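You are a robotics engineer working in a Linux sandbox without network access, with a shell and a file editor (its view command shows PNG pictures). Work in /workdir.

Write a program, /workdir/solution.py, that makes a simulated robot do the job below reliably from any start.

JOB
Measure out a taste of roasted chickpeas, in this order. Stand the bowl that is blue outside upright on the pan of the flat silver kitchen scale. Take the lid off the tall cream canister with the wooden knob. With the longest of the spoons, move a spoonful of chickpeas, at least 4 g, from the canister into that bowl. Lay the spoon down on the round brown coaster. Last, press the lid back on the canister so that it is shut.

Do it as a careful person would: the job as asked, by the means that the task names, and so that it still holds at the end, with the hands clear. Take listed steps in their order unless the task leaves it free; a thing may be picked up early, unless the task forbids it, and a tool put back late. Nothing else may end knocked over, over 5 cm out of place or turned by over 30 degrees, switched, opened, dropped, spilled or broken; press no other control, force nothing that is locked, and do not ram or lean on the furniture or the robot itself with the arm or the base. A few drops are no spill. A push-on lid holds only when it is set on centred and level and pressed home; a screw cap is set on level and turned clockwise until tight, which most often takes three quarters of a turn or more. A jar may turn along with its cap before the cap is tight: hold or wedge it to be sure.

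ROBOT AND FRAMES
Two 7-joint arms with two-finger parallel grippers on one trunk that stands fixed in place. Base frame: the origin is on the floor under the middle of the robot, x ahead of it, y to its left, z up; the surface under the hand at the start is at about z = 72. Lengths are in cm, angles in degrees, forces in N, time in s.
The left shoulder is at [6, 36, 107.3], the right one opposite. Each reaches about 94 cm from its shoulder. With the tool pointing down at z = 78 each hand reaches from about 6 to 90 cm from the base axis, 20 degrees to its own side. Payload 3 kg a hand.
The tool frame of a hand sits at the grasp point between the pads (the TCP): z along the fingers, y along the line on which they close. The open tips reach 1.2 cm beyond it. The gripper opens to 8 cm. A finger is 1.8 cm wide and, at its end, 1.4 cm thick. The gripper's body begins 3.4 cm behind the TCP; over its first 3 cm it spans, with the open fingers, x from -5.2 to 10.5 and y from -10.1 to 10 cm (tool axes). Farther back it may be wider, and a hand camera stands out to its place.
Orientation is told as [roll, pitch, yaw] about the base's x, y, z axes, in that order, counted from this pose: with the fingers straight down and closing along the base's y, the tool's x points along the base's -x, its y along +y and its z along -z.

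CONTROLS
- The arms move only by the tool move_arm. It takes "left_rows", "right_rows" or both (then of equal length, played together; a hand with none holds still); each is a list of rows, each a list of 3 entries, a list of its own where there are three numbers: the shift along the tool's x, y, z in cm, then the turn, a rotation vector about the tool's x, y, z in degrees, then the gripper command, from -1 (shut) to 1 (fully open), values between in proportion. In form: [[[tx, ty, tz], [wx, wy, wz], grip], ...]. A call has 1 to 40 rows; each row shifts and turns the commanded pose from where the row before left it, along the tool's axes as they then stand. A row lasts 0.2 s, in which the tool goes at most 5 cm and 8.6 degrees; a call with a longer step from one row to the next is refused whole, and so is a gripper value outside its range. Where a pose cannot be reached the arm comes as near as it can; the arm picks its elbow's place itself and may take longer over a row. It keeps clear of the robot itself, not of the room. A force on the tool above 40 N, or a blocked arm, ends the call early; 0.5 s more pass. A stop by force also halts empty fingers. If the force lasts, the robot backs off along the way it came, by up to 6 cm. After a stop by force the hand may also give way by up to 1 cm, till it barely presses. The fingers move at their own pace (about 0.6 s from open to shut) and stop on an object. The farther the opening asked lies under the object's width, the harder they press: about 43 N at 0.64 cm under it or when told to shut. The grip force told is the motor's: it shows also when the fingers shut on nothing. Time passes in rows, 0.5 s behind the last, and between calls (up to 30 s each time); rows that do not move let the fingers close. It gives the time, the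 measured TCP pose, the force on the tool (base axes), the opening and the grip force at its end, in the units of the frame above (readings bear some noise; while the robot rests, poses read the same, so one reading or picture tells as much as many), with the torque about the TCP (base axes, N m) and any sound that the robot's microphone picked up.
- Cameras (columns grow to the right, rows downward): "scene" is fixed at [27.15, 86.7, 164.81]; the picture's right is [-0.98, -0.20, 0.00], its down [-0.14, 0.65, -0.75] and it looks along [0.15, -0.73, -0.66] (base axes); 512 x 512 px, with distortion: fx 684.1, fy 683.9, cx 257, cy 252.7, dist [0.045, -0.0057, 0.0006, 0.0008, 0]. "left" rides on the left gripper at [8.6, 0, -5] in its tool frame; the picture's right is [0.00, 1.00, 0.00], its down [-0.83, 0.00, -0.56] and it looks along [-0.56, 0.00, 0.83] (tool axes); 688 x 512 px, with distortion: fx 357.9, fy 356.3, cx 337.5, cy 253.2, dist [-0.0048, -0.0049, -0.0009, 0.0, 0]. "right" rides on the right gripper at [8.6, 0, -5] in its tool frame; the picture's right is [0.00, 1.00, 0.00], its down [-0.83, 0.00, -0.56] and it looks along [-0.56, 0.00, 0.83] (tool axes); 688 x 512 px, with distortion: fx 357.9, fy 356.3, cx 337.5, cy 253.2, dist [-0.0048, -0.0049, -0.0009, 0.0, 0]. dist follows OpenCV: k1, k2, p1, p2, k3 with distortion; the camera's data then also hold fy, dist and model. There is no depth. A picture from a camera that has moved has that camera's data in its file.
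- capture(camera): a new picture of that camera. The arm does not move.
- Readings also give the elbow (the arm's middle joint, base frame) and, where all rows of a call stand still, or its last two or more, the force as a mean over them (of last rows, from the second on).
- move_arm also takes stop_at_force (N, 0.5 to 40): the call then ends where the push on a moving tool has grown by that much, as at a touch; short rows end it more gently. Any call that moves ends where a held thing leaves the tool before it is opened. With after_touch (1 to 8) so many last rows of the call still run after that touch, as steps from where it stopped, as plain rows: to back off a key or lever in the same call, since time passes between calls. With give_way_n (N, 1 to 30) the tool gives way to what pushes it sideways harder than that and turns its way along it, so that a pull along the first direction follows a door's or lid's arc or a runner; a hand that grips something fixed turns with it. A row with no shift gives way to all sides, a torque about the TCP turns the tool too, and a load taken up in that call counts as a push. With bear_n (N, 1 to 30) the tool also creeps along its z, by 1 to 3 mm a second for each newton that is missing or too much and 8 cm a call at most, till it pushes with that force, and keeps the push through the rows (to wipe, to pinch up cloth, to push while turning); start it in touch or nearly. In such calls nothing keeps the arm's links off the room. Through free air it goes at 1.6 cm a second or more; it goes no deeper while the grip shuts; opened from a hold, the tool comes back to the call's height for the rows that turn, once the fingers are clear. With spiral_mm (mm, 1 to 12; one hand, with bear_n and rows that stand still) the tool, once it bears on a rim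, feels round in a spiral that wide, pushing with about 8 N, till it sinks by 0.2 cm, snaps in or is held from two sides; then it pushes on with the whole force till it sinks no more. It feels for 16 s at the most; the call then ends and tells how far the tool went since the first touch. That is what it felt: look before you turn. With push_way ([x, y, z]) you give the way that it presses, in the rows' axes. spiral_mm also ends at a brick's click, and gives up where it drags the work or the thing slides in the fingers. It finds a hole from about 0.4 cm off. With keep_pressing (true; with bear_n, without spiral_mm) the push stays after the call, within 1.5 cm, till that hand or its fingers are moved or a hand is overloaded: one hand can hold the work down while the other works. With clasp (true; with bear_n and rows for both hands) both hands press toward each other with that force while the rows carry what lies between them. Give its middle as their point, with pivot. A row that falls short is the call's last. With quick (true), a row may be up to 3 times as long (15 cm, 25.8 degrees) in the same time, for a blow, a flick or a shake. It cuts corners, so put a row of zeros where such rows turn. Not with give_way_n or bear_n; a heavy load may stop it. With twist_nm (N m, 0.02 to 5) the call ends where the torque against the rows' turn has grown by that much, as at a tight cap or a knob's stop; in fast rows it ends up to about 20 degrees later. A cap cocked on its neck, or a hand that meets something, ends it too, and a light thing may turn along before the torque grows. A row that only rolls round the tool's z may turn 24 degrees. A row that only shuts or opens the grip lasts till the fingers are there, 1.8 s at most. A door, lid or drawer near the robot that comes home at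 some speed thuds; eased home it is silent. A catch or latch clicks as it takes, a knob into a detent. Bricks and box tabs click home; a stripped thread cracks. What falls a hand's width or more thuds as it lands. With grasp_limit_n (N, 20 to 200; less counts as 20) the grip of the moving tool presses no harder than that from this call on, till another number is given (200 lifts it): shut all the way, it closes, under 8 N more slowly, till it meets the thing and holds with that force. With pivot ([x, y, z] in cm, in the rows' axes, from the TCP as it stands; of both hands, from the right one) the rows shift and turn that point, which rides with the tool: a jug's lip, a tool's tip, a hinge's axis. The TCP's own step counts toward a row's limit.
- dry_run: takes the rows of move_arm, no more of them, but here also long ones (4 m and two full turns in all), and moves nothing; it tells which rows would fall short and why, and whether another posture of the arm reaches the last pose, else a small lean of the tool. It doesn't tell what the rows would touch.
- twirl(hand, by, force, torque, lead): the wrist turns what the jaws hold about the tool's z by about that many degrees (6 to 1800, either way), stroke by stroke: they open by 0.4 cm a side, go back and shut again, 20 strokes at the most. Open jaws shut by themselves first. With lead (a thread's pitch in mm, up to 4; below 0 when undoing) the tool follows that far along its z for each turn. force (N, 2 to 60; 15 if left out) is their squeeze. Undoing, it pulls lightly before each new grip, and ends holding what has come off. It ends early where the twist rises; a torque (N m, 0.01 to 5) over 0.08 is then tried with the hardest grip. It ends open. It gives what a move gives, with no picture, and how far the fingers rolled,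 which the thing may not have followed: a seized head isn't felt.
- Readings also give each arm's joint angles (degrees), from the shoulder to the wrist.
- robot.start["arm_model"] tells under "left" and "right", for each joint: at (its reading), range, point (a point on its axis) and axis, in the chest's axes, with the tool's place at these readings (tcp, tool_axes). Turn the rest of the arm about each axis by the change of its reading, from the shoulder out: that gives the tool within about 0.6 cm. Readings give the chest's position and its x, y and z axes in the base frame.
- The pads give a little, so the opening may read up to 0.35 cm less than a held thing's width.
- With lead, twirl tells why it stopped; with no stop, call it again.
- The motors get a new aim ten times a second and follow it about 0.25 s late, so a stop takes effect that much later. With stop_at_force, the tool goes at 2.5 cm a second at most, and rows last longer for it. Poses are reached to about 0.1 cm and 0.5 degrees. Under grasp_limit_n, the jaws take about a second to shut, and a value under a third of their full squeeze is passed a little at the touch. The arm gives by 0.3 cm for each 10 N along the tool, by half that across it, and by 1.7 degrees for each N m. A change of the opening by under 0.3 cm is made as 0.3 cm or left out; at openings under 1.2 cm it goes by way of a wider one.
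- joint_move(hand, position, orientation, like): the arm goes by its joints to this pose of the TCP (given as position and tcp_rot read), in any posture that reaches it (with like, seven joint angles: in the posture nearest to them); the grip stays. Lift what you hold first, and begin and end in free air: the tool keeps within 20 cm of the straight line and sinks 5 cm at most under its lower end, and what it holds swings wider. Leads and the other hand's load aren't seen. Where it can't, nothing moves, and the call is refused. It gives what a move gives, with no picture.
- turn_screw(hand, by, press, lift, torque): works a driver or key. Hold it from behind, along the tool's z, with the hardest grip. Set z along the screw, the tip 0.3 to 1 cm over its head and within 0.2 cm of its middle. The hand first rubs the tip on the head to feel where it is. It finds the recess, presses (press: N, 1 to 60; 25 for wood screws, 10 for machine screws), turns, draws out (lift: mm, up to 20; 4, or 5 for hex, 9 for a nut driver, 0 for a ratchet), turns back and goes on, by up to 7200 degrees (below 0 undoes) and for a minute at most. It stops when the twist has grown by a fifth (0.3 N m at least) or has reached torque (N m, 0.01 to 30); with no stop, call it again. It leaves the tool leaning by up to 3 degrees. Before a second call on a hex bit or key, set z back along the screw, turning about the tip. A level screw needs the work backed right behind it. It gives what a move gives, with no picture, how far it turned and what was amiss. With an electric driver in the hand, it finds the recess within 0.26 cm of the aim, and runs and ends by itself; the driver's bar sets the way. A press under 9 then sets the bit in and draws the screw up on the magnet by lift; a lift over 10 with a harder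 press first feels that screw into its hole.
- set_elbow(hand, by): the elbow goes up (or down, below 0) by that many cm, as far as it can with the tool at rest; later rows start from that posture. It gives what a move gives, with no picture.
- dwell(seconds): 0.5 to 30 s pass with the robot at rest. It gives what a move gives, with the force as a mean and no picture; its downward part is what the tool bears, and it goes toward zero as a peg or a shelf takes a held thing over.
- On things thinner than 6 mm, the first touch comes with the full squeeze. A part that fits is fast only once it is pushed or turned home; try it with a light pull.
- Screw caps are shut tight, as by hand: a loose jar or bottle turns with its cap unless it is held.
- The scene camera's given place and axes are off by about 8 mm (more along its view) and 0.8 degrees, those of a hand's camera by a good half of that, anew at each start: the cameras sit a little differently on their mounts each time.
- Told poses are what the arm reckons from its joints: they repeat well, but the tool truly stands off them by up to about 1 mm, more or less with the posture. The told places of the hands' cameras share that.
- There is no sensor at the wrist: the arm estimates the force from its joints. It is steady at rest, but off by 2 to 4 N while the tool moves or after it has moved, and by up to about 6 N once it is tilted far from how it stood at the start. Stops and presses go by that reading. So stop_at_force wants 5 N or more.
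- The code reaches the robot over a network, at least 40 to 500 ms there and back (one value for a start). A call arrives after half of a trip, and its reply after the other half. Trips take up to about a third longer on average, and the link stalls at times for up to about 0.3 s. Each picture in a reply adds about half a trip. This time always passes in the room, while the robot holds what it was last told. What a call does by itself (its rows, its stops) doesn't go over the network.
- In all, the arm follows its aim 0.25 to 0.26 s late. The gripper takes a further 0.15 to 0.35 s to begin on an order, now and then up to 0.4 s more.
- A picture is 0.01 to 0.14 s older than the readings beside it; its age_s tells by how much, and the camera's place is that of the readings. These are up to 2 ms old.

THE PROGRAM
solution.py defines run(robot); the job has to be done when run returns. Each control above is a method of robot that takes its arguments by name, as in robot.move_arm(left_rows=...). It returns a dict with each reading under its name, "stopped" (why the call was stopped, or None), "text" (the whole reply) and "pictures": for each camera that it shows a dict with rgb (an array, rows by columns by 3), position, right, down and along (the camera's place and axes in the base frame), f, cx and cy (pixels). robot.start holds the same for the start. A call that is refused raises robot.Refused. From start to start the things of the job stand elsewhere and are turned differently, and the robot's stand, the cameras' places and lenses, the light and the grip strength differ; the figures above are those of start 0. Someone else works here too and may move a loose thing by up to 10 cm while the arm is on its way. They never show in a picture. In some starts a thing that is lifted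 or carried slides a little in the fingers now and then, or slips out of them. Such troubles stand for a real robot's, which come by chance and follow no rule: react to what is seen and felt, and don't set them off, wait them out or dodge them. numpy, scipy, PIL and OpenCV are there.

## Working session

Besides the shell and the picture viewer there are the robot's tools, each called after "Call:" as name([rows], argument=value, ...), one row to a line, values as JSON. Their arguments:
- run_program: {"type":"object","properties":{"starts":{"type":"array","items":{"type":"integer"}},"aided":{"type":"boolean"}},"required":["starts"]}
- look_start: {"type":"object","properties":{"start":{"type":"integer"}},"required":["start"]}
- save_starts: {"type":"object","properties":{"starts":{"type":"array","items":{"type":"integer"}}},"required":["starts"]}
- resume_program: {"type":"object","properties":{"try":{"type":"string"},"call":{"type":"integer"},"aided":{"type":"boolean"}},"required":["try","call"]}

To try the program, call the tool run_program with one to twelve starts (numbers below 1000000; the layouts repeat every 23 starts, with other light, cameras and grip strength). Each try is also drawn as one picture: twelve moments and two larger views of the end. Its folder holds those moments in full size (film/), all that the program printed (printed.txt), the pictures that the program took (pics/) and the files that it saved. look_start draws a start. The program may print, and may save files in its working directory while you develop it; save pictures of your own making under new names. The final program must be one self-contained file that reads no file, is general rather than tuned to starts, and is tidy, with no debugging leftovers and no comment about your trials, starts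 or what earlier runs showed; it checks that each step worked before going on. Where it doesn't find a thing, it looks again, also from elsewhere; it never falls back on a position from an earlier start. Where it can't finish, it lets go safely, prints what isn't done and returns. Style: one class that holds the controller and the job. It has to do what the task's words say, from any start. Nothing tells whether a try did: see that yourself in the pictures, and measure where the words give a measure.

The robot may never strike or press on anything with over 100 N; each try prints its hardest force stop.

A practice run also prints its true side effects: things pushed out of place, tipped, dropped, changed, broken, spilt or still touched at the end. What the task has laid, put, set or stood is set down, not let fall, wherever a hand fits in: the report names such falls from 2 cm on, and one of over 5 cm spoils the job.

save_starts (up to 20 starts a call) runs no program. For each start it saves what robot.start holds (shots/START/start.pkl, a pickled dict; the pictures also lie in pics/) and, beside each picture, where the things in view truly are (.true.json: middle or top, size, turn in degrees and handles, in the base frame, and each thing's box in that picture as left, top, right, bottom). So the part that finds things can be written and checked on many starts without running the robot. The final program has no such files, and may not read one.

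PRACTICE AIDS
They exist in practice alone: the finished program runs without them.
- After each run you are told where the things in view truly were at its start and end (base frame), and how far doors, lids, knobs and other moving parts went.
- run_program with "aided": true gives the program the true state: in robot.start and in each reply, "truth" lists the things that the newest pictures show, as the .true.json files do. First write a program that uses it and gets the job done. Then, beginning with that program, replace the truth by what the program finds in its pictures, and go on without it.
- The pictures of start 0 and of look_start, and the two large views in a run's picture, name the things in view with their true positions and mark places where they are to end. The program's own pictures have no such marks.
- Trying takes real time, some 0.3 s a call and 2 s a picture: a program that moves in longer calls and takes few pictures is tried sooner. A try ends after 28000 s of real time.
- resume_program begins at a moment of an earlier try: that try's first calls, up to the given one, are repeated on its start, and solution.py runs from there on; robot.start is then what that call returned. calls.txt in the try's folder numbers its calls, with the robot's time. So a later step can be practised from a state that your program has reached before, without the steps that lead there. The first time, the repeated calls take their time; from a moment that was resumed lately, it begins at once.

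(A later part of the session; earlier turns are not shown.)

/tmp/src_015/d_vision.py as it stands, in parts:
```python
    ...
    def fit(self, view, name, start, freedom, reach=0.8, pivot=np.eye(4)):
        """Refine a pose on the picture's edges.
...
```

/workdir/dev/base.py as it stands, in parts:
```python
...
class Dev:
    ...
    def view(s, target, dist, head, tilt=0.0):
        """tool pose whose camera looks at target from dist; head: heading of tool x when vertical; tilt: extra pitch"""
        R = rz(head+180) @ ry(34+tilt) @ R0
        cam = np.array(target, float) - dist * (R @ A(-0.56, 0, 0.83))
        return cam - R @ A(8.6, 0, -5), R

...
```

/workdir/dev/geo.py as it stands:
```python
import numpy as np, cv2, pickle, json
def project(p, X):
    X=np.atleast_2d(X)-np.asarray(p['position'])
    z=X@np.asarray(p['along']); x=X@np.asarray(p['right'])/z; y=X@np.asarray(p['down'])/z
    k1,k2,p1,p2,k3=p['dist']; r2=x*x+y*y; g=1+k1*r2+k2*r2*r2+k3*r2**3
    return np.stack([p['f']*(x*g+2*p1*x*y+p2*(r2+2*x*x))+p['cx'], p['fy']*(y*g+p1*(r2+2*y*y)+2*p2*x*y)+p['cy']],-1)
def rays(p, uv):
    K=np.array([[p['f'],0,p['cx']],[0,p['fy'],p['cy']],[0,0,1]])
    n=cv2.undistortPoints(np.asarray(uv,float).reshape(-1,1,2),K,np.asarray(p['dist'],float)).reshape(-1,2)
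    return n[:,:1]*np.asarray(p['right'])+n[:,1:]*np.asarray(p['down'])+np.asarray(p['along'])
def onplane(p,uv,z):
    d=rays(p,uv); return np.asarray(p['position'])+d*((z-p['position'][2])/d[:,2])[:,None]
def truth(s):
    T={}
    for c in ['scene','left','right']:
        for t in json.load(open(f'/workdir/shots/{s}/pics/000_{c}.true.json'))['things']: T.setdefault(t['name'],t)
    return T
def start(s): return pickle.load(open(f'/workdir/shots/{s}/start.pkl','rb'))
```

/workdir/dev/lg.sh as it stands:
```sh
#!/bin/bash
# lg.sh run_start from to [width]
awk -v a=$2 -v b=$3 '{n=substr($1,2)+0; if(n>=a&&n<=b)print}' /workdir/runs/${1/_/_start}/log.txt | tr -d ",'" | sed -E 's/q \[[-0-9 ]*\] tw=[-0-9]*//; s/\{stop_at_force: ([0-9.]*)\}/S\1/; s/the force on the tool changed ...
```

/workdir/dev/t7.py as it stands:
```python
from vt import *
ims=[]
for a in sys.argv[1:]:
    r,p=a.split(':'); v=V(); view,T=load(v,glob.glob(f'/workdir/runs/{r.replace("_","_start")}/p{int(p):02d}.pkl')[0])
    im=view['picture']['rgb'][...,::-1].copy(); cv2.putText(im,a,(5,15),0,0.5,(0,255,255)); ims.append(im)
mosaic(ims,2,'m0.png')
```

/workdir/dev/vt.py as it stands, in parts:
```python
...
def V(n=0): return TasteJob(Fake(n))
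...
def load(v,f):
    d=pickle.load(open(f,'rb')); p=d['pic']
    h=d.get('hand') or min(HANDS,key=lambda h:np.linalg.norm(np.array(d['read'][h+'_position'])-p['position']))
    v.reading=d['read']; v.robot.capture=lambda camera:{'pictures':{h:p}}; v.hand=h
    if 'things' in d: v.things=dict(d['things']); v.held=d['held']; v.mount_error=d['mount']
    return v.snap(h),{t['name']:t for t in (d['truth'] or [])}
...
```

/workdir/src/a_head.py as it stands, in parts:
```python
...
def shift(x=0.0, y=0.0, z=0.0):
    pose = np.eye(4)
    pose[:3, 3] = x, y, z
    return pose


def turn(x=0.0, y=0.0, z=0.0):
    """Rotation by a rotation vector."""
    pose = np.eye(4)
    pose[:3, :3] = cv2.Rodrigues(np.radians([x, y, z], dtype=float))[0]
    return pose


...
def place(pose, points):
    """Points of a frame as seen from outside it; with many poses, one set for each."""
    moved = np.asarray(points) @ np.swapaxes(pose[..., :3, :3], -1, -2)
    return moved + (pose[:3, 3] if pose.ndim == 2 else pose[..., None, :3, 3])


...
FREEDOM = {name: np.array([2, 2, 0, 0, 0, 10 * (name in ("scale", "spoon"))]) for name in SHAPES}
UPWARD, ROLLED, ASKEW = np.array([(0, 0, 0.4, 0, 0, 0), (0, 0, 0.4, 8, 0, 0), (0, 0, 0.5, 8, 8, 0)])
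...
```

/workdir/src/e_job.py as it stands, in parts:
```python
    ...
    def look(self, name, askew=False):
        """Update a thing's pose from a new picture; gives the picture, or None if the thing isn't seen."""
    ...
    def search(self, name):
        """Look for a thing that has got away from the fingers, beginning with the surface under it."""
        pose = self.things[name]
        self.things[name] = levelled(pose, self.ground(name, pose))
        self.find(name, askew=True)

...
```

Call:
run_program(starts=[70,71,72,73,74,75,76,89], aided=true)

```text
start 70: the program ran to its end; ended at 258 s after 142 calls; force stops 0; side effects: none; picture: runs/017_start70/film.png
truly, at the start (base frame, cm): rinsing bowl middle [38.5, 17.4, 75.4], turned 91.0 degrees; kitchen scale pan top [50.8, -21.0, 73.8], turned -90.0 degrees; chickpea canister middle [66.4, -3.8, 78.7], turned -56.0 degrees; spoon middle [44.7, 4.8, 72.9], turned -4.0 degrees; coaster middle [77.6, 17.9, 72.3], turned 10.0 degrees; lid middle [66.4, -3.8, 86.3], turned -56.0 degrees; kitchen scale middle [49.0, -21.0, 72.9], turned -90.0 degrees; kitchen scale tare button middle [40.4, -26.5, 73.9], slid to -0.0 (shut 0.0, open 0.2); mug middle [71.4, 38.2, 84.4], turned -114.0 degrees; mug middle [78.3, 37.5, 84.4], turned -128.0 degrees; saucer middle [67.5, -30.5, 72.9], turned -90.0 degrees; paper napkin middle [72.5, 49.9, 81.2], its own corners [[65.7, 56.6, 83.7], [65.4, 43.0, 83.4], [80.4, 43.1, 80.8], [80.4, 56.7, 80.8]], 100% lying open; paper napkin middle [72.5, 49.9, 81.0], its own corners [[65.7, 56.7, 83.5], [65.4, 43.1, 83.2], [80.4, 43.2, 80.7], [80.4, 56.8, 80.7]], 98% lying open; paper napkin middle [72.5, 49.9, 80.9], its own corners [[65.6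, 56.6, 83.3], [65.4, 43.1, 83.1], [80.4, 43.1, 80.6], [80.4, 56.7, 80.6]], 100% lying open; paper napkin middle [72.5, 49.9, 80.8], its own corners [[65.6, 56.7, 83.2], [65.4, 43.1, 82.9], [80.4, 43.2, 80.5], [80.4, 56.8, 80.5]], 97% lying open; teaspoon middle [78.0, -31.0, 72.7], turned 93.0 degrees
truly, at the end (base frame, cm): rinsing bowl middle [50.8, -20.8, 77.2], turned -14.0 degrees; kitchen scale pan top [50.8, -21.0, 73.8], turned -90.0 degrees; chickpea canister middle [66.5, -3.8, 78.7], turned -56.0 degrees; spoon middle [74.4, 17.2, 73.2], turned 14.0 degrees; coaster middle [78.1, 18.0, 72.3], turned 10.0 degrees
truly, parts that move: kitchen scale tare button slides from 0 (shut) to 2 (open) mm: -0 at the start, -0 to -0 on the way, -0 at the end
Done, with 13 g of chickpeas in the bowl.
[333.0, 'fill 5.1', 346.0]

start 71: the program ran to its end; ended at 267 s after 155 calls; force stops 0; side effects: none; picture: runs/017_start71/film.png
truly, at the start (base frame, cm): rinsing bowl middle [52.8, 22.7, 75.4], turned -160.0 degrees; kitchen scale pan top [55.8, -21.0, 73.8], turned -90.0 degrees; chickpea canister middle [69.8, -2.8, 78.7], turned -47.0 degrees; spoon middle [45.6, -0.7, 72.9], turned -122.0 degrees; coaster middle [87.7, 14.8, 72.3], turned 23.0 degrees; mug middle [76.4, 38.2, 84.4], turned -114.0 degrees; lid middle [69.8, -2.8, 86.3], turned -47.0 degrees; mug middle [83.3, 37.5, 84.4], turned -128.0 degrees; kitchen scale tare button middle [45.4, -26.5, 73.9], slid to -0.0 (shut 0.0, open 0.2); kitchen scale middle [54.0, -21.0, 72.9], turned -90.0 degrees; paper napkin middle [77.5, 49.9, 81.2], its own corners [[70.7, 56.6, 83.7], [70.4, 43.0, 83.4], [85.4, 43.1, 80.8], [85.4, 56.7, 80.8]], 100% lying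 open; paper napkin middle [77.5, 49.9, 81.0], its own corners [[70.7, 56.7, 83.5], [70.4, 43.1, 83.2], [85.4, 43.2, 80.7], [85.4, 56.8, 80.7]], 98% lying open; paper napkin middle [77.5, 49.9, 80.9], its own corners [[70.6, 56.6, 83.3], [70.4, 43.1, 83.1], [85.4, 43.1, 80.6], [85.4, 56.7, 80.6]], 100% lying open; saucer middle [72.5, -30.5, 72.9], turned -90.0 degrees; tea cup middle [92.2, 38.1, 83.6], turned -97.0 degrees; serving tray middle [90.0, 45.0, 82.0], turned -90.0 degrees
truly, at the end (base frame, cm): rinsing bowl middle [56.1, -21.0, 77.2], turned 125.0 degrees; kitchen scale pan top [55.8, -21.0, 73.8], turned -90.0 degrees; chickpea canister middle [69.9, -2.8, 78.7], turned -47.0 degrees; spoon middle [85.0, 14.0, 73.2], turned 15.0 degrees; coaster middle [87.7, 14.8, 72.3], turned 23.0 degrees
truly, parts that move: kitchen scale tare button slides from 0 (shut) to 2 (open) mm: -0 at the start, -0 to -0 on the way, -0 at the end
Done, with 10 g of chickpeas in the bowl.
[333.0, 'fill 4.7', 343.0]

start 72: the program ran to its end; ended at 381 s after 191 calls; force stops 0; side effects: none; picture: runs/017_start72/film.png
truly, at the start (base frame, cm): rinsing bowl middle [41.6, 25.0, 75.4], turned -88.0 degrees; kitchen scale pan top [50.8, -16.0, 73.8], turned -90.0 degrees; chickpea canister middle [69.9, 0.7, 78.7], turned -59.0 degrees; spoon middle [48.3, 6.2, 72.9], turned -64.0 degrees; coaster middle [90.6, 12.2, 72.3], turned -1.0 degrees; kitchen scale middle [49.0, -16.0, 72.9], turned -90.0 degrees; mug middle [71.4, 43.2, 84.4], turned -114.0 degrees; kitchen scale tare button middle [40.4, -21.5, 73.9], slid to -0.0 (shut 0.0, open 0.2); lid middle [69.9, 0.7, 86.3], turned -59.0 degrees; mug middle [78.3, 42.5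, 84.4], turned -128.0 degrees; saucer middle [67.5, -25.5, 72.9], turned -90.0 degrees; paper napkin middle [72.5, 54.9, 81.2], its own corners [[65.7, 61.6, 83.7], [65.4, 48.0, 83.4], [80.4, 48.1, 80.8], [80.4, 61.7, 80.8]], 100% lying open; paper napkin middle [72.5, 54.9, 81.0], its own corners [[65.7, 61.7, 83.5], [65.4, 48.1, 83.2], [80.4, 48.2, 80.7], [80.4, 61.8, 80.7]], 98% lying open; paper napkin middle [72.5, 54.9, 80.9], its own corners [[65.6, 61.6, 83.3], [65.4, 48.1, 83.1], [80.4, 48.1, 80.6], [80.4, 61.7, 80.6]], 100% lying open; paper napkin middle [72.5, 54.9, 80.8], its own corners [[65.6, 61.7, 83.2], [65.4, 48.1, 82.9], [80.4, 48.2, 80.5], [80.4, 61.8, 80.5]], 97% lying open; tea cup middle [87.3, 43.1, 83.6], turned -97.0 degrees
truly, at the end (base frame, cm): rinsing bowl middle [50.9, -15.8, 77.2], turned 166.0 degrees; kitchen scale pan top [50.8, -16.0, 73.8], turned -90.0 degrees; chickpea canister middle [70.3, 0.7, 78.7], turned -59.0 degrees; spoon middle [87.8, 12.1, 73.7], turned 0.0 degrees; coaster middle [90.7, 12.1, 72.3], turned -1.0 degrees
truly, parts that move: kitchen scale tare button slides from 0 (shut) to 2 (open) mm: -0 at the start, -0 to -0 on the way, -0 at the end
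Trouble: the spoon slipped out of the fingers.
Done, with 10 g of chickpeas in the bowl.
[333.0, 'fill 4.8', 343.0, 'spoon moved 4@120']

start 73: the program ran to its end; ended at 228 s after 134 calls; force stops 0; side effects: none; picture: runs/017_start73/film.png
truly, at the start (base frame, cm): rinsing bowl middle [51.8, 9.2, 75.4], turned -4.0 degrees; kitchen scale pan top [55.8, -26.0, 73.8], turned -90.0 degrees; chickpea canister middle [78.2, -12.6, 78.7], turned 170.0 degrees; spoon middle [50.6, -9.4, 72.9], turned 22.0 degrees; coaster middle [86.9, 9.1, 72.3], turned 16.0 degrees; mug middle [76.4, 33.2, 84.4], turned -114.0 degrees; kitchen scale middle [54.0, -26.0, 72.9], turned -90.0 degrees; kitchen scale tare button middle [45.4, -31.5, 73.9], slid to -0.0 (shut 0.0, open 0.2); lid middle [78.2, -12.6, 86.3], turned 170.0 degrees; mug middle [83.3, 32.5, 84.4], turned -128.0 degrees; saucer middle [72.5, -35.5, 72.9], turned -90.0 degrees; paper napkin middle [77.5, 44.9, 81.2], its own corners [[70.7, 51.6, 83.7], [70.4, 38.1, 83.4], [85.4, 38.1, 80.8], [85.4, 51.7, 80.8]], 100% lying open; paper napkin middle [77.5, 45.0, 81.0], its own corners [[70.7, 51.7, 83.5], [70.4, 38.1, 83.2], [85.4, 38.2, 80.7], [85.4, 51.8, 80.7]], 98% lying open; paper napkin middle [77.5, 44.9, 80.9], its own corners [[70.6, 51.6, 83.3], [70.4, 38.1, 83.1], [85.4, 38.1, 80.6], [85.4, 51.7, 80.6]], 100% lying open; paper napkin middle [77.5, 45.0, 80.8], its own corners [[70.6, 51.7, 83.2], [70.4, 38.1, 82.9], [85.4, 38.2, 80.5], [85.4, 51.8, 80.5]], 97% lying open; tea cup middle [92.2, 33.1, 83.6], turned -97.0 degrees
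truly, at the end (base frame, cm): rinsing bowl middle [55.8, -27.3, 77.2], turned -20.0 degrees; kitchen scale pan top [55.8, -26.0, 73.8], turned -90.0 degrees; chickpea canister middle [78.0, -12.4, 78.7], turned 170.0 degrees; spoon middle [84.1, 8.5, 73.2], turned 14.0 degrees; coaster middle [87.1, 9.2, 72.3], turned 16.0 degrees
truly, parts that move: kitchen scale tare button slides from 0 (shut) to 2 (open) mm: -0 at the start, -0 to -0 on the way, -0 at the end
Done, with 12 g of chickpeas in the bowl.
[333.0, 'fill 4.6', 345.0]

start 74: the program ran to its end; ended at 233 s after 130 calls; force stops 0; side effects: none; picture: runs/017_start74/film.png
truly, at the start (base frame, cm): rinsing bowl middle [39.4, 27.0, 75.4], turned -80.0 degrees; kitchen scale pan top [45.8, -16.0, 73.8], turned -90.0 degrees; chickpea canister middle [67.8, 3.5, 78.7], turned -111.0 degrees; spoon middle [36.8, 6.0, 72.9], turned 38.0 degrees; coaster middle [58.8, 17.7, 72.3], turned -11.0 degrees; lid middle [67.8, 3.5, 86.3], turned -111.0 degrees; kitchen scale middle [44.0, -16.0, 72.9], turned -90.0 degrees; kitchen scale tare button middle [35.4, -21.5, 73.9], slid to -0.0 (shut 0.0, open 0.2); saucer middle [62.5, -25.5, 72.9], turned -90.0 degrees; mug middle [66.4, 43.2, 84.4], turned -114.0 degrees; teaspoon middle [73.0, -26.0, 72.7], turned 93.0 degrees; mug middle [73.3, 42.5, 84.4], turned -128.0 degrees; teaspoon middle [77.0, -26.0, 72.7], turned 86.0 degrees; paper napkin middle [67.5, 54.9, 81.2], its own corners [[60.7, 61.6, 83.7], [60.4, 48.0, 83.4], [75.4, 48.1, 80.8], [75.4, 61.7, 80.8]], 100% lying open; paper napkin middle [67.5, 54.9, 81.0], its own corners [[60.7, 61.7, 83.5], [60.4, 48.1, 83.2], [75.4, 48.2, 80.7], [75.4, 61.8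, 80.7]], 98% lying open; paper napkin middle [67.5, 54.9, 80.9], its own corners [[60.6, 61.6, 83.3], [60.4, 48.1, 83.1], [75.4, 48.1, 80.6], [75.4, 61.7, 80.6]], 100% lying open
truly, at the end (base frame, cm): rinsing bowl middle [46.2, -16.0, 77.2], turned 175.0 degrees; kitchen scale pan top [45.8, -16.0, 73.8], turned -90.0 degrees; chickpea canister middle [68.0, 3.5, 78.7], turned -112.0 degrees; spoon middle [56.0, 18.5, 73.2], turned -16.0 degrees; coaster middle [58.9, 17.7, 72.3], turned -10.0 degrees
truly, parts that move: kitchen scale tare button slides from 0 (shut) to 2 (open) mm: -0 at the start, -0 to -0 on the way, -0 at the end
Trouble: the bowl slipped out of the fingers.
Done, with 13 g of chickpeas in the bowl.
[333.0, 'fill 5.0', 346.0]

start 75: the program ran to its end; ended at 280 s after 163 calls; force stops 0; side effects: none; picture: runs/017_start75/film.png
truly, at the start (base frame, cm): rinsing bowl middle [53.6, 16.9, 75.4], turned -80.0 degrees; kitchen scale pan top [55.8, -21.0, 73.8], turned -90.0 degrees; chickpea canister middle [68.6, -2.5, 78.7], turned 26.0 degrees; spoon middle [48.1, -0.9, 72.9], turned 35.0 degrees; coaster middle [88.6, 14.6, 72.3], turned 166.0 degrees; lid middle [68.6, -2.5, 86.3], turned 26.0 degrees; kitchen scale middle [54.0, -21.0, 72.9], turned -90.0 degrees; mug middle [76.4, 38.2, 84.4], turned -114.0 degrees; kitchen scale tare button middle [45.4, -26.5, 73.9], slid to -0.0 (shut 0.0, open 0.2); saucer middle [72.5, -30.5, 72.9], turned -90.0 degrees; mug middle [83.3, 37.5, 84.4], turned -128.0 degrees; paper napkin middle [77.5, 49.9, 81.2], its own corners [[70.7, 56.6, 83.7], [70.4, 43.0, 83.4], [85.4, 43.1, 80.8], [85.4, 56.7, 80.8]], 100% lying open; paper napkin middle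 [77.5, 49.9, 81.0], its own corners [[70.7, 56.7, 83.5], [70.4, 43.1, 83.2], [85.4, 43.2, 80.7], [85.4, 56.8, 80.7]], 98% lying open; paper napkin middle [77.5, 49.9, 80.9], its own corners [[70.6, 56.6, 83.3], [70.4, 43.1, 83.1], [85.4, 43.1, 80.6], [85.4, 56.7, 80.6]], 100% lying open; teaspoon middle [83.0, -31.0, 72.7], turned 93.0 degrees; teaspoon middle [87.0, -31.0, 72.7], turned 86.0 degrees
truly, at the end (base frame, cm): rinsing bowl middle [55.9, -22.5, 77.2], turned -3.0 degrees; kitchen scale pan top [55.8, -21.0, 73.8], turned -90.0 degrees; chickpea canister middle [68.8, -2.5, 78.7], turned 26.0 degrees; spoon middle [85.8, 13.8, 73.2], turned 14.0 degrees; coaster middle [88.6, 14.6, 72.3], turned 166.0 degrees
truly, parts that move: kitchen scale tare button slides from 0 (shut) to 2 (open) mm: -0 at the start, -0 to -0 on the way, -0 at the end
Trouble: the bowl slipped out of the fingers.
Done, with 10 g of chickpeas in the bowl.
[333.0, 'fill 4.6', nan, 343.0]

start 76: the program ran to its end; ended at 222 s after 141 calls; force stops 0; side effects: none; picture: runs/017_start76/film.png
truly, at the start (base frame, cm): rinsing bowl middle [42.6, 21.1, 75.4], turned -142.0 degrees; kitchen scale pan top [50.8, -21.0, 73.8], turned -90.0 degrees; chickpea canister middle [65.9, -3.6, 78.7], turned 129.0 degrees; spoon middle [42.9, 4.4, 72.9], turned -165.0 degrees; coaster middle [90.0, 14.2, 72.3], turned 20.0 degrees; lid middle [65.9, -3.6, 86.3], turned 129.0 degrees; mug middle [71.4, 38.2, 84.4], turned -114.0 degrees; mug middle [78.3, 37.5, 84.4], turned -128.0 degrees; saucer middle [67.5, -30.5, 72.9], turned -90.0 degrees; teaspoon middle [78.0, -31.0, 72.7], turned 93.0 degrees; paper napkin middle [72.5, 49.9, 81.2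], its own corners [[65.7, 56.6, 83.7], [65.4, 43.0, 83.4], [80.4, 43.1, 80.8], [80.4, 56.7, 80.8]], 100% lying open; paper napkin middle [72.5, 49.9, 81.0], its own corners [[65.7, 56.7, 83.5], [65.4, 43.1, 83.2], [80.4, 43.2, 80.7], [80.4, 56.8, 80.7]], 98% lying open; kitchen scale middle [49.0, -21.0, 72.9], turned -90.0 degrees; paper napkin middle [72.5, 49.9, 80.9], its own corners [[65.6, 56.6, 83.3], [65.4, 43.1, 83.1], [80.4, 43.1, 80.6], [80.4, 56.7, 80.6]], 100% lying open; paper napkin middle [72.5, 49.9, 80.8], its own corners [[65.6, 56.7, 83.2], [65.4, 43.1, 82.9], [80.4, 43.2, 80.5], [80.4, 56.8, 80.5]], 97% lying open; teaspoon middle [82.0, -31.0, 72.7], turned 86.0 degrees
truly, at the end (base frame, cm): rinsing bowl middle [50.9, -20.8, 77.2], turned 143.0 degrees; kitchen scale pan top [50.8, -21.0, 73.8], turned -90.0 degrees; chickpea canister middle [66.2, -3.7, 78.7], turned 129.0 degrees; spoon middle [86.9, 13.3, 73.2], turned 14.0 degrees; coaster middle [90.0, 14.2, 72.3], turned 20.0 degrees
truly, parts that move: kitchen scale tare button slides from 0 (shut) to 2 (open) mm: -0 at the start, -0 to -0 on the way, -0 at the end
Done, with 10 g of chickpeas in the bowl.
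[333.0, 'fill 4.4', 343.0]

start 89: the program ran to its end; ended at 345 s after 193 calls; force stops 0; side effects: none; picture: runs/017_start89/film.png
truly, at the start (base frame, cm): rinsing bowl middle [41.5, 16.1, 75.4], turned -58.0 degrees; kitchen scale pan top [50.8, -26.0, 73.8], turned -90.0 degrees; chickpea canister middle [63.0, -10.2, 78.7], turned 171.0 degrees; spoon middle [43.4, -1.0, 72.9], turned -10.0 degrees; coaster middle [79.3, -7.7, 72.3], turned 48.0 degrees; lid middle [63.0, -10.2, 86.3], turned 171.0 degrees; mug middle [71.4, 33.2, 84.4], turned -114.0 degrees; kitchen scale middle [49.0, -26.0, 72.9], turned -90.0 degrees; mug middle [78.3, 32.5, 84.4], turned -128.0 degrees; kitchen scale tare button middle [40.4, -31.5, 73.9], slid to -0.0 (shut 0.0, open 0.2); paper napkin middle [72.5, 44.9, 81.2], its own corners [[65.7, 51.6, 83.7], [65.4, 38.0, 83.4], [80.4, 38.1, 80.8], [80.4, 51.7, 80.8]], 100% lying open; paper napkin middle [72.5, 44.9, 81.0], its own corners [[65.7, 51.7, 83.5], [65.4, 38.1, 83.2], [80.4, 38.2, 80.7], [80.4, 51.8, 80.7]], 98% lying open; paper napkin middle [72.5, 44.9, 80.9], its own corners [[65.6, 51.6, 83.3], [65.4, 38.1, 83.1], [80.4, 38.1, 80.6], [80.4, 51.7, 80.6]], 100% lying open; paper napkin middle [72.5, 44.9, 80.8], its own corners [[65.6, 51.7, 83.2], [65.4, 38.1, 82.9], [80.4, 38.2, 80.5], [80.4, 51.8, 80.5]], 97% lying open; saucer middle [67.5, -35.5, 72.9], turned -90.0 degrees; tea cup middle [87.2, 33.1, 83.6], turned -97.0 degrees
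truly, at the end (base frame, cm): rinsing bowl middle [50.8, -26.0, 77.2], turned -133.0 degrees; kitchen scale pan top [50.8, -26.0, 73.8], turned -90.0 degrees; chickpea canister middle [63.0, -10.2, 78.7], turned 171.0 degrees; spoon middle [79.4, -10.6, 73.2], turned 90.0 degrees; coaster middle [79.3, -7.7, 72.3], turned 48.0 degrees
truly, parts that move: kitchen scale tare button slides from 0 (shut) to 2 (open) mm: -0 at the start, -0 to -0 on the way, -0 at the end
Trouble: the bowl slipped out of the fingers.
Trouble: the bowl slipped out of the fingers.
Done, with 9 g of chickpeas in the bowl.
[333.0, 'fill 5.1', 342.0]
```

```bash
cd /workdir; dev/lg.sh 017_72 108 175 135 | grep -v " mv .* w 0.9. $"
```

```text
[111 212s] look p34 scale True [1.00/72] moved=0.01 err=[0.2 -0.16 0.0] tilt=0/0
[111 212s] display p34 343.0
[111 212s] STEP rest_spoon
[114 224s] mv l 20 [71.88 16.14 89.92] d=17.86/65.6 F [2.8 0.8 3.2] w 0.0 row 4 (left hand): the held thing left the tool; the commande
[114 224s] ERROR the spoon slipped out of the fingers [rest_spoon:1180 hover:1029 carry:1019 travel:378 go:321 move:318 play:292 send:1
[114 224s] RECOVER 
[115 226s] mv l 3 [71.86 16.14 89.9] d=0.03/0.1 F [2.1 0.3 2.3] w 2.61 
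[116 228s] mv l 6 [71.88 16.15 97.96] d=0.06/0.1 F [2.1 -0.9 1.4] w 2.61 
[117 228s] look p35 spoon False [0.00/18 0.30/16 0.41/30 0.56/18] moved=0.00 err=[-2.78 -3.59 -0.1] tilt=0/177 yaw=19
[119 236s] mv l 23 [65.99 7.59 94.15] d=0.05/0.3 F [1.0 -1.6 -1.2] w 2.61 
[120 236s] look p36 spoon True [0.15/15 0.73/112 0.33/31 0.38/63] moved=4.38 err=[-0.13 -0.11 -0.1] tilt=0/177 yaw=-5
[121 242s] mv l 20 [76.08 18.76 86.55] d=0.07/0.2 F [0.8 -0.9 1.6] w 2.61 
[122 242s] look p37 spoon True [0.66/124 0.62/120 0.56/100 0.35/63] moved=0.37 err=[-0.5 -0.08 -0.1] tilt=0/177 yaw=-4
[123 246s] mv l 1 [75.57 18.83 83.51] d=0.04/0.2 F [0.4 0.1 0.4] w 2.61 
[124 249s] mv l 15 S7.0 [75.56 18.84 76.49] d=0.02/0.2 F [1.5 0.2 2.4] w 2.61 
[125 249s] look p38 spoon True [0.83/211] moved=0.22 err=[-0.52 -0.3 -0.1] tilt=0/177 yaw=-2
[126 252s] mv l 3 [75.55 18.84 76.5] d=0.01/0.0 F [1.4 0.2 2.3] w 0.0 
[127 256s] mv l 13 S6 [75.52 18.68 73.97] d=0.48/0.3 F [1.6 -0.8 3.0] w 0.0 row 13 (left hand): FORCE
[128 257s] mv l 3 S6 [75.53 18.68 73.97] d=0.48/0.6 F [1.1 -0.1 0.6] w 0.0 row 3 (left hand): FORCE
[129 259s] mv l 6 [75.42 18.71 76.46] d=0.06/0.6 F [2.8 0.4 -0.4] w 0.0 
[130 261s] mv l 3 [75.41 18.71 76.45] d=0.01/0.0 F [2.5 0.2 -0.4] w 2.61 
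[131 261s] look p39 spoon True [0.83/213] moved=0.06 err=[-0.58 -0.35 -0.1] tilt=0/177 yaw=-3
[132 266s] mv l 15 S6 [75.5 18.66 73.44] d=0.45/0.3 F [2.0 0.4 1.5] w 2.61 row 15 (left hand): FORCE
[133 267s] mv l 1 [75.46 18.67 73.55] d=0.06/0.1 F [1.4 -0.2 -0.1] w 2.61 
[134 268s] mv l 3 [75.48 18.67 73.56] d=0.02/0.1 F [1.5 -0.1 -0.1] w 1.01 
[135 268s] grasp p40 spoon True [0.98/175 0.84/155] err=[-0.28 -0.45 -0.1] tilt=0/177 yaw=-1 in_hand [ 3.86 -0.02 2.63] bias [0.05 0.1 
[136 271s] mv l 4 [75.48 18.64 76.57] d=0.03/0.1 F [0.8 0.3 0.2] w 1.01 
[137 271s] hold p41 spoon [0.83/152 0.97/181] [-0.15 -0.06 0.06] [ 0. -5.8 0.7] err=[-0.19 -0.21 -0.63] tilt=6/177 yaw=-2
[139 278s] hold p42 spoon [0.39/82 0.96/182] [-0.07 0.14 0.02] [-0. 1.3 0.2] err=[-0.42 -0.07 -0.02] tilt=1/177 yaw=-1
[140 282s] mv l 13 S6 [50.34 9.7 73.67] d=0.07/0.1 F [1.4 -0.9 2.5] w 1.01 
[141 284s] mv l 3 [50.34 9.68 73.7] d=0.04/0.2 F [0.8 -0.8 1.5] w 2.57 
[142 287s] mv l 10 [50.4 9.64 86.69] d=0.07/0.0 F [0.8 -0.4 0.8] w 2.57 
[143 287s] look p43 spoon True [0.68/133 0.81/150 0.32/56 0.46/81] moved=0.79 err=[-0.04 0.56 -0.1] tilt=0/177 yaw=-2
[144 290s] mv l 1 [50.79 10.34 86.45] d=0.04/0.3 F [-0.1 -0.5 0.0] w 2.57 
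[145 290s] look p44 spoon True [0.71/132] moved=0.52 err=[-0.43 0.21 -0.1] tilt=0/177 yaw=-3
[146 291s] mv l 1 [50.39 9.82 83.54] d=0.10/0.3 F [-0.2 -0.3 1.6] w 2.57 
[147 295s] mv l 15 S7.0 [50.49 9.96 76.34] d=0.17/0.1 F [0.1 0.3 2.2] w 2.57 
[148 295s] look p45 spoon True [0.86/216] moved=0.31 err=[-0.68 0.03 -0.1] tilt=0/177 yaw=-2
[149 298s] mv l 3 [50.45 9.94 76.39] d=0.07/0.1 F [0.7 -1.5 1.3] w 0.0 
[150 302s] mv l 14 S6 [50.17 9.81 73.97] d=0.49/0.3 F [2.4 -0.6 1.9] w 0.0 row 14 (left hand): FORCE
[151 303s] mv l 3 S6 [50.17 9.77 73.98] d=0.50/0.1 F [1.5 0.9 0.6] w 0.0 row 2 (left hand): FORCE
[152 305s] mv l 6 [50.17 9.77 76.39] d=0.09/0.1 F [1.4 -0.6 -0.8] w 0.0 
[153 307s] mv l 3 [50.18 9.77 76.4] d=0.01/0.5 F [1.2 -1.3 -0.4] w 2.61 
[154 307s] look p46 spoon True [0.88/220] moved=0.05 err=[-0.65 -0.01 -0.1] tilt=0/177 yaw=-2
[155 311s] mv l 15 S6 [50.23 9.76 73.41] d=0.43/0.1 F [1.4 -0.2 0.9] w 2.61 row 15 (left hand): FORCE
[156 312s] mv l 1 [50.21 9.77 73.54] d=0.03/0.0 F [1.2 -0.6 2.0] w 2.61 
[157 314s] mv l 3 [50.21 9.76 73.55] d=0.01/0.5 F [2.4 -0.3 0.7] w 1.01 
[158 314s] grasp p47 spoon True [0.97/173 0.95/179] err=[-0.55 -0.11 -0.1] tilt=0/177 yaw=-2 in_hand [ 3.69 -0.05 2.52] bias [-0.01 0.1
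[159 316s] mv l 4 [50.2 9.77 76.58] d=0.03/0.0 F [0.6 0.2 0.8] w 1.01 
[160 316s] hold p48 spoon [0.78/146 0.95/184] [-0.15 0.01 -0.02] [-0. 1.7 0.4] err=[-0.32 -0.04 0.04] tilt=2/177 yaw=-1
[164 329s] hold p49 spoon [0.92/170 0.91/170] [0. 0. 0.] [ 0. -0. -0.] err=[0.36 -0.19 0.16] tilt=2/177 yaw=-1
[165 329s] look p50 coaster True [1.00/107] moved=0.11 err=[0.11 -0.2 0.0] tilt=0/0
[168 336s] mv l 3 [83.92 12.01 73.84] d=0.03/0.0 F [-0.3 0.1 1.0] w 2.57 
[169 339s] mv l 10 [83.98 12.03 86.79] d=0.08/0.4 F [0.7 -1.2 -0.2] w 2.57 
[170 339s] look p51 spoon True [0.81/149] moved=0.44 err=[0.53 -0.4 -0.45] tilt=0/175 yaw=-1
[171 339s] look p52 coaster True [1.00/111] moved=0.04 err=[0.04 -0.14 0.0] tilt=0/0
[171 339s] STEP stand_bowl
[171 339s] STEP shut_canister
[172 343s] mv l 8 [66.14 19.8 88.98] d=0.11/0.3 F [2.0 -0.2 -1.0] w 4.6 
[173 343s] look p53 lid True [1.00/166] moved=0.16 err=[0.11 -0.06 0.0] tilt=0/0
[174 345s] mv l 1 [66.23 19.62 85.9] d=0.06/0.4 F [0.9 1.0 -0.4] w 4.6 
[175 348s] mv l 14 S7.0 [66.25 19.6 79.01] d=0.08/0.1 F [0.6 -0.7 1.1] w 4.6 
```

View /workdir/runs/017_start72/film.png

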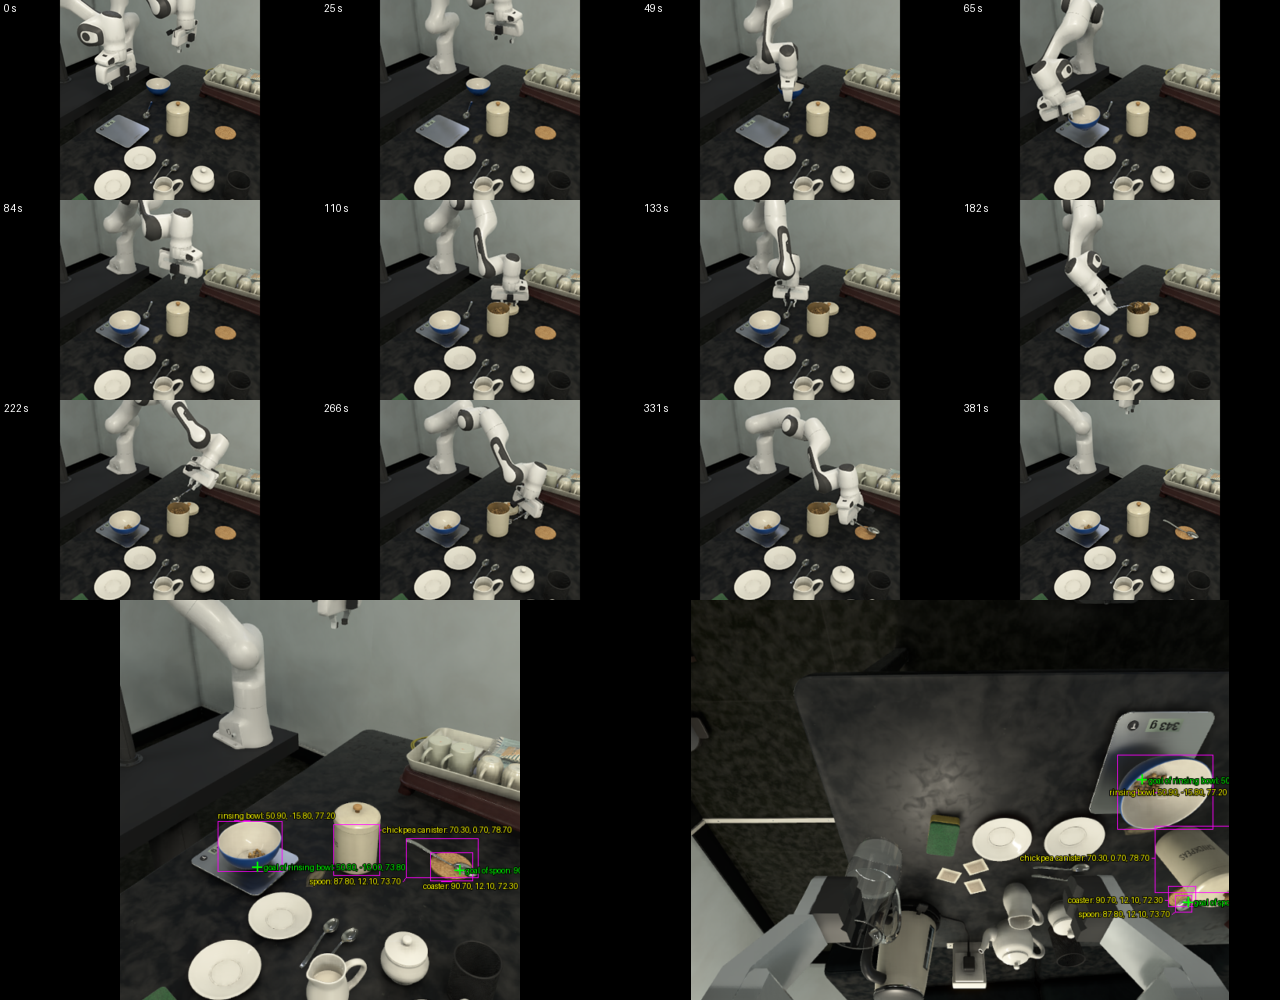

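```bash
cd /workdir && n=0; for d in runs/00[5-9]_* runs/01[0-27]_* runs/015_*; do [ -f $d/log.txt ] || continue; n=$((n+1)); e=$(grep -h "ERROR the .* slipped" $d/log.txt | sed -E "s/\[([0-9]+) [0-9]+s\] ERROR the (\w+) slipped out of the fingers \['(\w+):[0-9]+', '(\w+).*/\2@\3.\4/" | tr '\n' ' '); [ -n "$e" ] && echo "$(basename $d) $e"; done; echo total $n; dev/lg.sh 017_89 10 110 150 | grep -E "ERROR|STEP|grasp|NOREACH|False"
```

```text
010_start46 lid@shut_canister.hover 
010_start50 bowl@stand_bowl.hover 
010_start51 bowl@stand_bowl.hover spoon@serve.scoop spoon@serve.take_spoon 
011_start56 bowl@stand_bowl.rise spoon@serve.take_spoon lid@shut_canister.hover 
011_start60 spoon@serve.scoop 
012_start60 bowl@stand_bowl.hover bowl@stand_bowl.hover 
012_start62 bowl@stand_bowl.hover 
017_start72 spoon@rest_spoon.hover 
017_start74 bowl@stand_bowl.hover 
017_start75 bowl@stand_bowl.set_down 
017_start89 bowl@stand_bowl.hover bowl@stand_bowl.hover 
015_start50 bowl@stand_bowl.hover spoon@serve.scoop 
015_start66 bowl@stand_bowl.rise spoon@serve.scoop 
015_start68 spoon@rest_spoon.hover 
total 44
[18 39s] grasp p09 bowl True [0.85/94 0.86/94] err=[0.35 -0.05 0.0] tilt=0/0 in_hand [-0.1 -5.67 7.09] bias [0.02 0.09 0.04] [ 0.5 -0.2 -0. ]
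[27 48s] ERROR the bowl slipped out of the fingers [stand_bowl:1077 hover:1029 carry:1019 travel:378 go:321 move:318 play:292 send:1285 send:282]
[39 66s] grasp p14 bowl True [0.84/95 0.84/95] err=[-0.19 0.01 0.0] tilt=0/0 in_hand [ 0.39 -5.7 7.15] bias [0.12 0.06 0.04] [ 0.5 -0.5 -0.1]
[44 71s] ERROR the bowl slipped out of the fingers [stand_bowl:1077 hover:1029 carry:1019 travel:378 go:321 move:318 play:292 send:1285 send:282]
[56 89s] grasp p19 bowl True [0.74/83 0.86/93] err=[-0.03 -0.06 -0.16] tilt=13/13 in_hand [ 0.15 -5.73 7.11] bias [ 0.04 0.11 -0.1 ] [ 0.2 -0.7 -0.1]
[83 121s] STEP open_canister
[91 135s] grasp p27 lid True [0.73/97 0.70/93] err=[-0.06 -0.04 0.0] tilt=0/0 in_hand [-0.01 0.11 3.92] bias [-0.02 -0.02 0.15] [-0.9 0.8 -0. ]
[102 154s] STEP serve
```

```bash
cd /workdir && dev/lg.sh 017_72 100 114 175; sed -n 110,116p runs/017_start72/calls.txt | cut -c1-200; ls runs/017_start72/film; grep -h "ERROR\|STEP" runs/011_start60/log.txt | cut -c1-110
```

```text
[101 192s] mv l 33 [41.97 -24.21 84.92] d=0.12/0.1 F [-0.7 0.1 -0.7] w 0.97 
[102 192s] hold p32 spoon [0.60/115 0.88/168] [0.06 0.03 0.09] [-0. -6. -0.3] err=[0.24 0.01 0.18] tilt=2/2 yaw=-0
[103 192s] look p33 bowl True [0.95/232] moved=0.31 err=[0.28 0.03 0.0] tilt=0/0
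[104 195s] mv l 2 [42.33 -24.24 84.95] d=0.05/0.4 F [0.1 -0.9 -0.6] w 0.97 
[105 204s] mv l 33 S7.0 [48.97 -17.59 90.78] d=0.05/0.3 F [2.0 -3.0 0.6] w 0.97 
[106 205s] mv l 4 [48.94 -17.63 90.81] d=0.03/0.3 F [1.7 -0.9 2.0] w 0.97 
[107 207s] mv l 3 [48.94 -17.63 90.8] d=0.01/0.1 F [1.8 -1.1 2.0] w 0.97 
[108 208s] mv l 3 [48.94 -17.63 97.78] d=0.02/0.1 F [2.6 1.1 1.1] w 0.97 
[110 212s] mv l 12 [31.62 -12.06 92.23] d=0.12/0.6 F [0.3 -0.5 0.0] w 0.97 
[111 212s] look p34 scale True [1.00/72] moved=0.01 err=[0.2 -0.16 0.0] tilt=0/0
[111 212s] display p34 343.0
[111 212s] STEP rest_spoon
[113 222s] mv l 40 [69.12 15.37 89.99] d=0.29/0.1 F [1.8 -0.5 2.2] w 0.97 
[114 224s] mv l 20 [71.88 16.14 89.92] d=17.86/65.6 F [2.8 0.8 3.2] w 0.0 row 4 (left hand): the held thing left the tool; the commanded pose is
[114 224s] ERROR the spoon slipped out of the fingers [rest_spoon:1180 hover:1029 carry:1019 travel:378 go:321 move:318 play:292 send:1285 send:282]
[114 224s] RECOVER 
110 211.7 s move_arm
111 212.0 s capture
112 213.1 s dry_run
113 222.5 s move_arm
114 224.0 s move_arm
115 225.9 s move_arm
116 228.0 s move_arm
00_0s.png
01_25s.png
02_49s.png
03_65s.png
04_84s.png
05_110s.png
06_133s.png
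07_182s.png
08_222s.png
09_266s.png
10_331s.png
11_381s.png
[0 0s] STEP survey
[9 8s] STEP stand_bowl
[46 64s] STEP open_canister
[64 94s] STEP serve
[93 137s] ERROR the spoon slipped out of the fingers ['serve:1074', 'scoop:1035', 'hover:943', 'carry:933', 't
[140 202s] ERROR the spoon could not be grasped ['serve:1072', 'take_spoon:1023', 'take:867']
[186 265s] ERROR the spoon could not be grasped ['serve:1072', 'take_spoon:1023', 'take:867']
[232 328s] ERROR the spoon could not be grasped ['serve:1072', 'take_spoon:1023', 'take:867']
[278 391s] ERROR the spoon could not be grasped ['serve:1072', 'take_spoon:1023', 'take:867']
[278 391s] STEP withdraw
```

```bash
cd /workdir/dev && cat > t32.py <<'E'
from vt import *
import re
UP=shift(2.1,0,0)@turn(y=-2.8)@turn(x=180)@shift(-2.1,0,-1.76)
print(place(UP,[(9.45,0,1.4),(2.1,0,1.76),(-4.45,0,.6),(-7.2,0,.15)]).round(2))
out=[]
for r in sorted(glob.glob('/workdir/runs/01[5-7]_*')):
    for l in open(r+'/log.txt'):
        m=re.search(r'look p(\d+) spoon True.*tilt=\d+/(\d+)',l)
        if not m: continue
        v=V(); view,T=load(v,f'{r}/p{m[1]}.pkl')
        if not v.look('spoon'): continue
        p=v.things['spoon']; fr=FREEDOM['spoon']+ROLLED
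        a=v.fit(view,'spoon',p,fr); b=v.fit(view,'spoon',p@UP,fr)
        out.append((int(m[2]),round(view['camera'][2,3]-72),round(a[1],2),round(b[1],2),len(a[2]),len(b[2]),r[-11:],m[1]))
        if int(m[2])>100 and len(sys.argv)>1: print(T['spoon'])
for o in out:
    if o[0]>100 or o[3]>o[2]-0.08: print(o)
c=np.array([o[2]-o[3] for o in out if o[0]<100 and o[1]<14]); print(len(out),len(c),np.sort(c)[:8].round(2))
E
python3 t32.py x | cut -c1-420 | awk 'NR<=5 || /^\(/ || !/name/'
```

```text
[[ 9.42  0.    0.72]
 [ 2.1   0.    0.  ]
 [-4.5   0.    0.84]
 [-7.27  0.    1.15]]
{'name': 'spoon', 'centre': [74.0, 15.0, 73.0], 'size': [18.9, 3.9, 1.8], 'yaw': -114.0, 'tilt': 177, 'foot_top_z': [71.7, 74.2], 'handles': [[75.1, 17.4, 73.1]]}
(0, 23, 0.89, 0.89, 168, 168, '015_start48', '25')
(0, 13, 1.0, 0.95, 297, 293, '015_start48', '26')
(14, 42, 0.89, 0.84, 90, 87, '015_start48', '39')
(14, 22, 0.9, 0.83, 181, 175, '015_start48', '40')
(14, 12, 0.89, 0.97, 243, 266, '015_start48', '41')
(14, 23, 0.85, 0.84, 166, 165, '015_start48', '46')
(17, 23, 0.95, 0.91, 181, 173, '015_start50', '27')
(17, 23, 0.9, 0.89, 174, 170, '015_start50', '28')
(17, 13, 0.92, 0.87, 286, 271, '015_start50', '29')
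(32, 33, 0.78, 0.83, 35, 37, '015_start50', '40')
(0, 23, 0.92, 0.91, 180, 186, '015_start60', '34')
(0, 13, 0.98, 0.92, 261, 246, '015_start60', '35')
(4, 25, 0.8, 0.82, 147, 148, '015_start60', '46')
(0, 22, 0.99, 0.92, 201, 201, '015_start63', '22')
(0, 12, 0.95, 0.93, 260, 261, '015_start63', '23')
(2, 23, 0.86, 0.86, 174, 172, '015_start63', '36')
(0, 22, 0.97, 0.9, 199, 199, '015_start66', '26')
(0, 12, 0.95, 0.92, 263, 261, '015_start66', '27')
(4, 22, 0.84, 0.9, 180, 195, '015_start66', '39')
(0, 23, 0.93, 0.89, 181, 181, '015_start66', '50')
(0, 22, 0.95, 0.89, 195, 193, '015_start66', '51')
(0, 12, 0.92, 0.95, 257, 270, '015_start66', '52')
(4, 24, 0.91, 0.86, 174, 164, '015_start66', '57')
(0, 22, 0.98, 0.92, 199, 198, '015_start67', '22')
(0, 12, 0.97, 0.94, 267, 265, '015_start67', '23')
(4, 23, 0.66, 0.78, 131, 150, '015_start67', '35')
(0, 23, 0.93, 0.9, 185, 185, '015_start68', '23')
(17, 23, 0.88, 0.89, 142, 152, '015_start68', '25')
(17, 23, 0.93, 0.89, 182, 178, '015_start68', '26')
(17, 13, 0.91, 0.94, 254, 261, '015_start68', '27')
(0, 22, 0.97, 0.93, 170, 162, '015_start68', '38')
(0, 24, 0.9, 0.9, 166, 168, '015_start68', '39')
(0, 14, 0.93, 0.9, 286, 281, '015_start68', '40')
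(4, 24, 0.81, 0.86, 149, 158, '015_start68', '47')
(0, 21, 0.99, 0.92, 189, 188, '015_start69', '22')
(0, 12, 0.99, 0.97, 255, 261, '015_start69', '23')
(17, 13, 0.91, 0.94, 250, 260, '016_start68', '02')
(2, 23, 0.83, 0.92, 164, 178, '016_start68', '14')
(0, 23, 0.86, 0.92, 166, 184, '017_start70', '22')
(0, 13, 0.98, 0.97, 297, 300, '017_start70', '23')
(3, 24, 0.88, 0.82, 166, 155, '017_start70', '38')
(0, 23, 0.96, 0.91, 195, 193, '017_start71', '22')
(0, 13, 0.98, 0.91, 261, 251, '017_start71', '23')
(0, 24, 0.97, 0.95, 178, 178, '017_start71', '33')
(0, 20, 0.98, 0.92, 189, 191, '017_start71', '34')
(0, 10, 0.92, 0.95, 241, 263, '017_start71', '35')
(2, 21, 0.87, 0.82, 172, 162, '017_start71', '40')
(0, 23, 0.91, 0.89, 184, 188, '017_start72', '22')
(0, 13, 0.92, 0.94, 248, 257, '017_start72', '23')
(177, 30, 0.73, 0.77, 110, 119, '017_start72', '36')
(177, 22, 0.66, 0.7, 124, 132, '017_start72', '37')
(177, 12, 0.9, 0.86, 227, 236, '017_start72', '38')
(177, 12, 0.83, 0.88, 213, 242, '017_start72', '39')
(177, 23, 0.82, 0.81, 152, 157, '017_start72', '43')
(177, 22, 0.76, 0.82, 137, 156, '017_start72', '44')
(177, 12, 0.82, 0.96, 208, 251, '017_start72', '45')
(177, 12, 0.87, 0.96, 220, 251, '017_start72', '46')
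(175, 22, 0.73, 0.84, 134, 159, '017_start72', '51')
(0, 23, 0.9, 0.92, 171, 179, '017_start73', '22')
(0, 13, 0.98, 0.93, 294, 290, '017_start73', '23')
(2, 24, 0.85, 0.85, 159, 161, '017_start73', '34')
(0, 23, 0.95, 0.9, 191, 188, '017_start74', '20')
(0, 12, 0.95, 0.89, 258, 266, '017_start74', '21')
(4, 24, 0.88, 0.87, 167, 163, '017_start74', '32')
(0, 12, 0.97, 0.94, 267, 267, '017_start75', '23')
(0, 23, 0.97, 0.93, 189, 189, '017_start75', '36')
(2, 23, 0.87, 0.81, 168, 158, '017_start75', '42')
(0, 22, 0.88, 0.91, 182, 194, '017_start76', '22')
(0, 12, 0.95, 0.91, 264, 274, '017_start76', '23')
(4, 24, 0.82, 0.78, 157, 149, '017_start76', '35')
(17, 22, 0.89, 0.83, 181, 172, '017_start89', '32')
(17, 12, 0.9, 0.95, 253, 268, '017_start89', '33')
(2, 12, 0.96, 0.93, 268, 259, '017_start89', '34')
(4, 24, 0.94, 0.9, 178, 177, '017_start89', '44')
(4, 22, 0.95, 0.88, 198, 194, '017_start89', '45')
(4, 12, 0.99, 0.92, 269, 258, '017_start89', '46')
(4, 23, 0.88, 0.84, 173, 166, '017_start89', '51')
91 27 [-0.08 -0.05 -0.03 -0.03 -0.03 -0.03 -0.02  0.01]
```

```bash
cd /workdir && grep "look p[45]" runs/015_start50/log.txt | cut -c1-120 | head -8; cd dev; python3 t7.py 015_50:40 015_50:42 015_50:43 015_50:44
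```

```text
[135 199s] look p40 spoon True ['0.48/42', '0.84/36', '0.00/14', '0.56/53'] moved=4.64 err=[1.85, -2.37, -12.5] tilt=0/3
[138 212s] look p41 spoon False ['0.00/0', '0.31/23', '0.25/25'] moved=0.00 err=[1.85, -1.87, -12.3] tilt=0/33 yaw=-4
[141 217s] look p42 spoon False ['0.00/0', '0.53/21', '0.21/15', '0.00/7'] moved=0.00 err=[1.85, -1.87, -12.3] tilt=0/33
[144 220s] look p43 spoon False ['0.00/5', '0.00/20', '0.36/20', '0.46/27'] moved=0.00 err=[1.85, -1.87, -12.3] tilt=0/3
[147 223s] look p44 spoon False ['0.00/0', '0.00/19', '0.42/31', '0.26/16'] moved=0.00 err=[1.85, -1.87, -12.3] tilt=0/3
[149 229s] look p45 spoon False ['0.00/0', '0.31/22', '0.25/25'] moved=0.00 err=[1.85, -1.87, -12.2] tilt=0/34 yaw=-4
[152 234s] look p46 spoon False ['0.00/0', '0.00/18', '0.00/19', '0.29/22'] moved=0.00 err=[1.85, -1.87, -12.2] tilt=0/3
[155 238s] look p47 spoon False ['0.00/4', '0.48/19', '0.00/18', '0.47/27'] moved=0.00 err=[1.85, -1.77, -12.2] tilt=0/3
```

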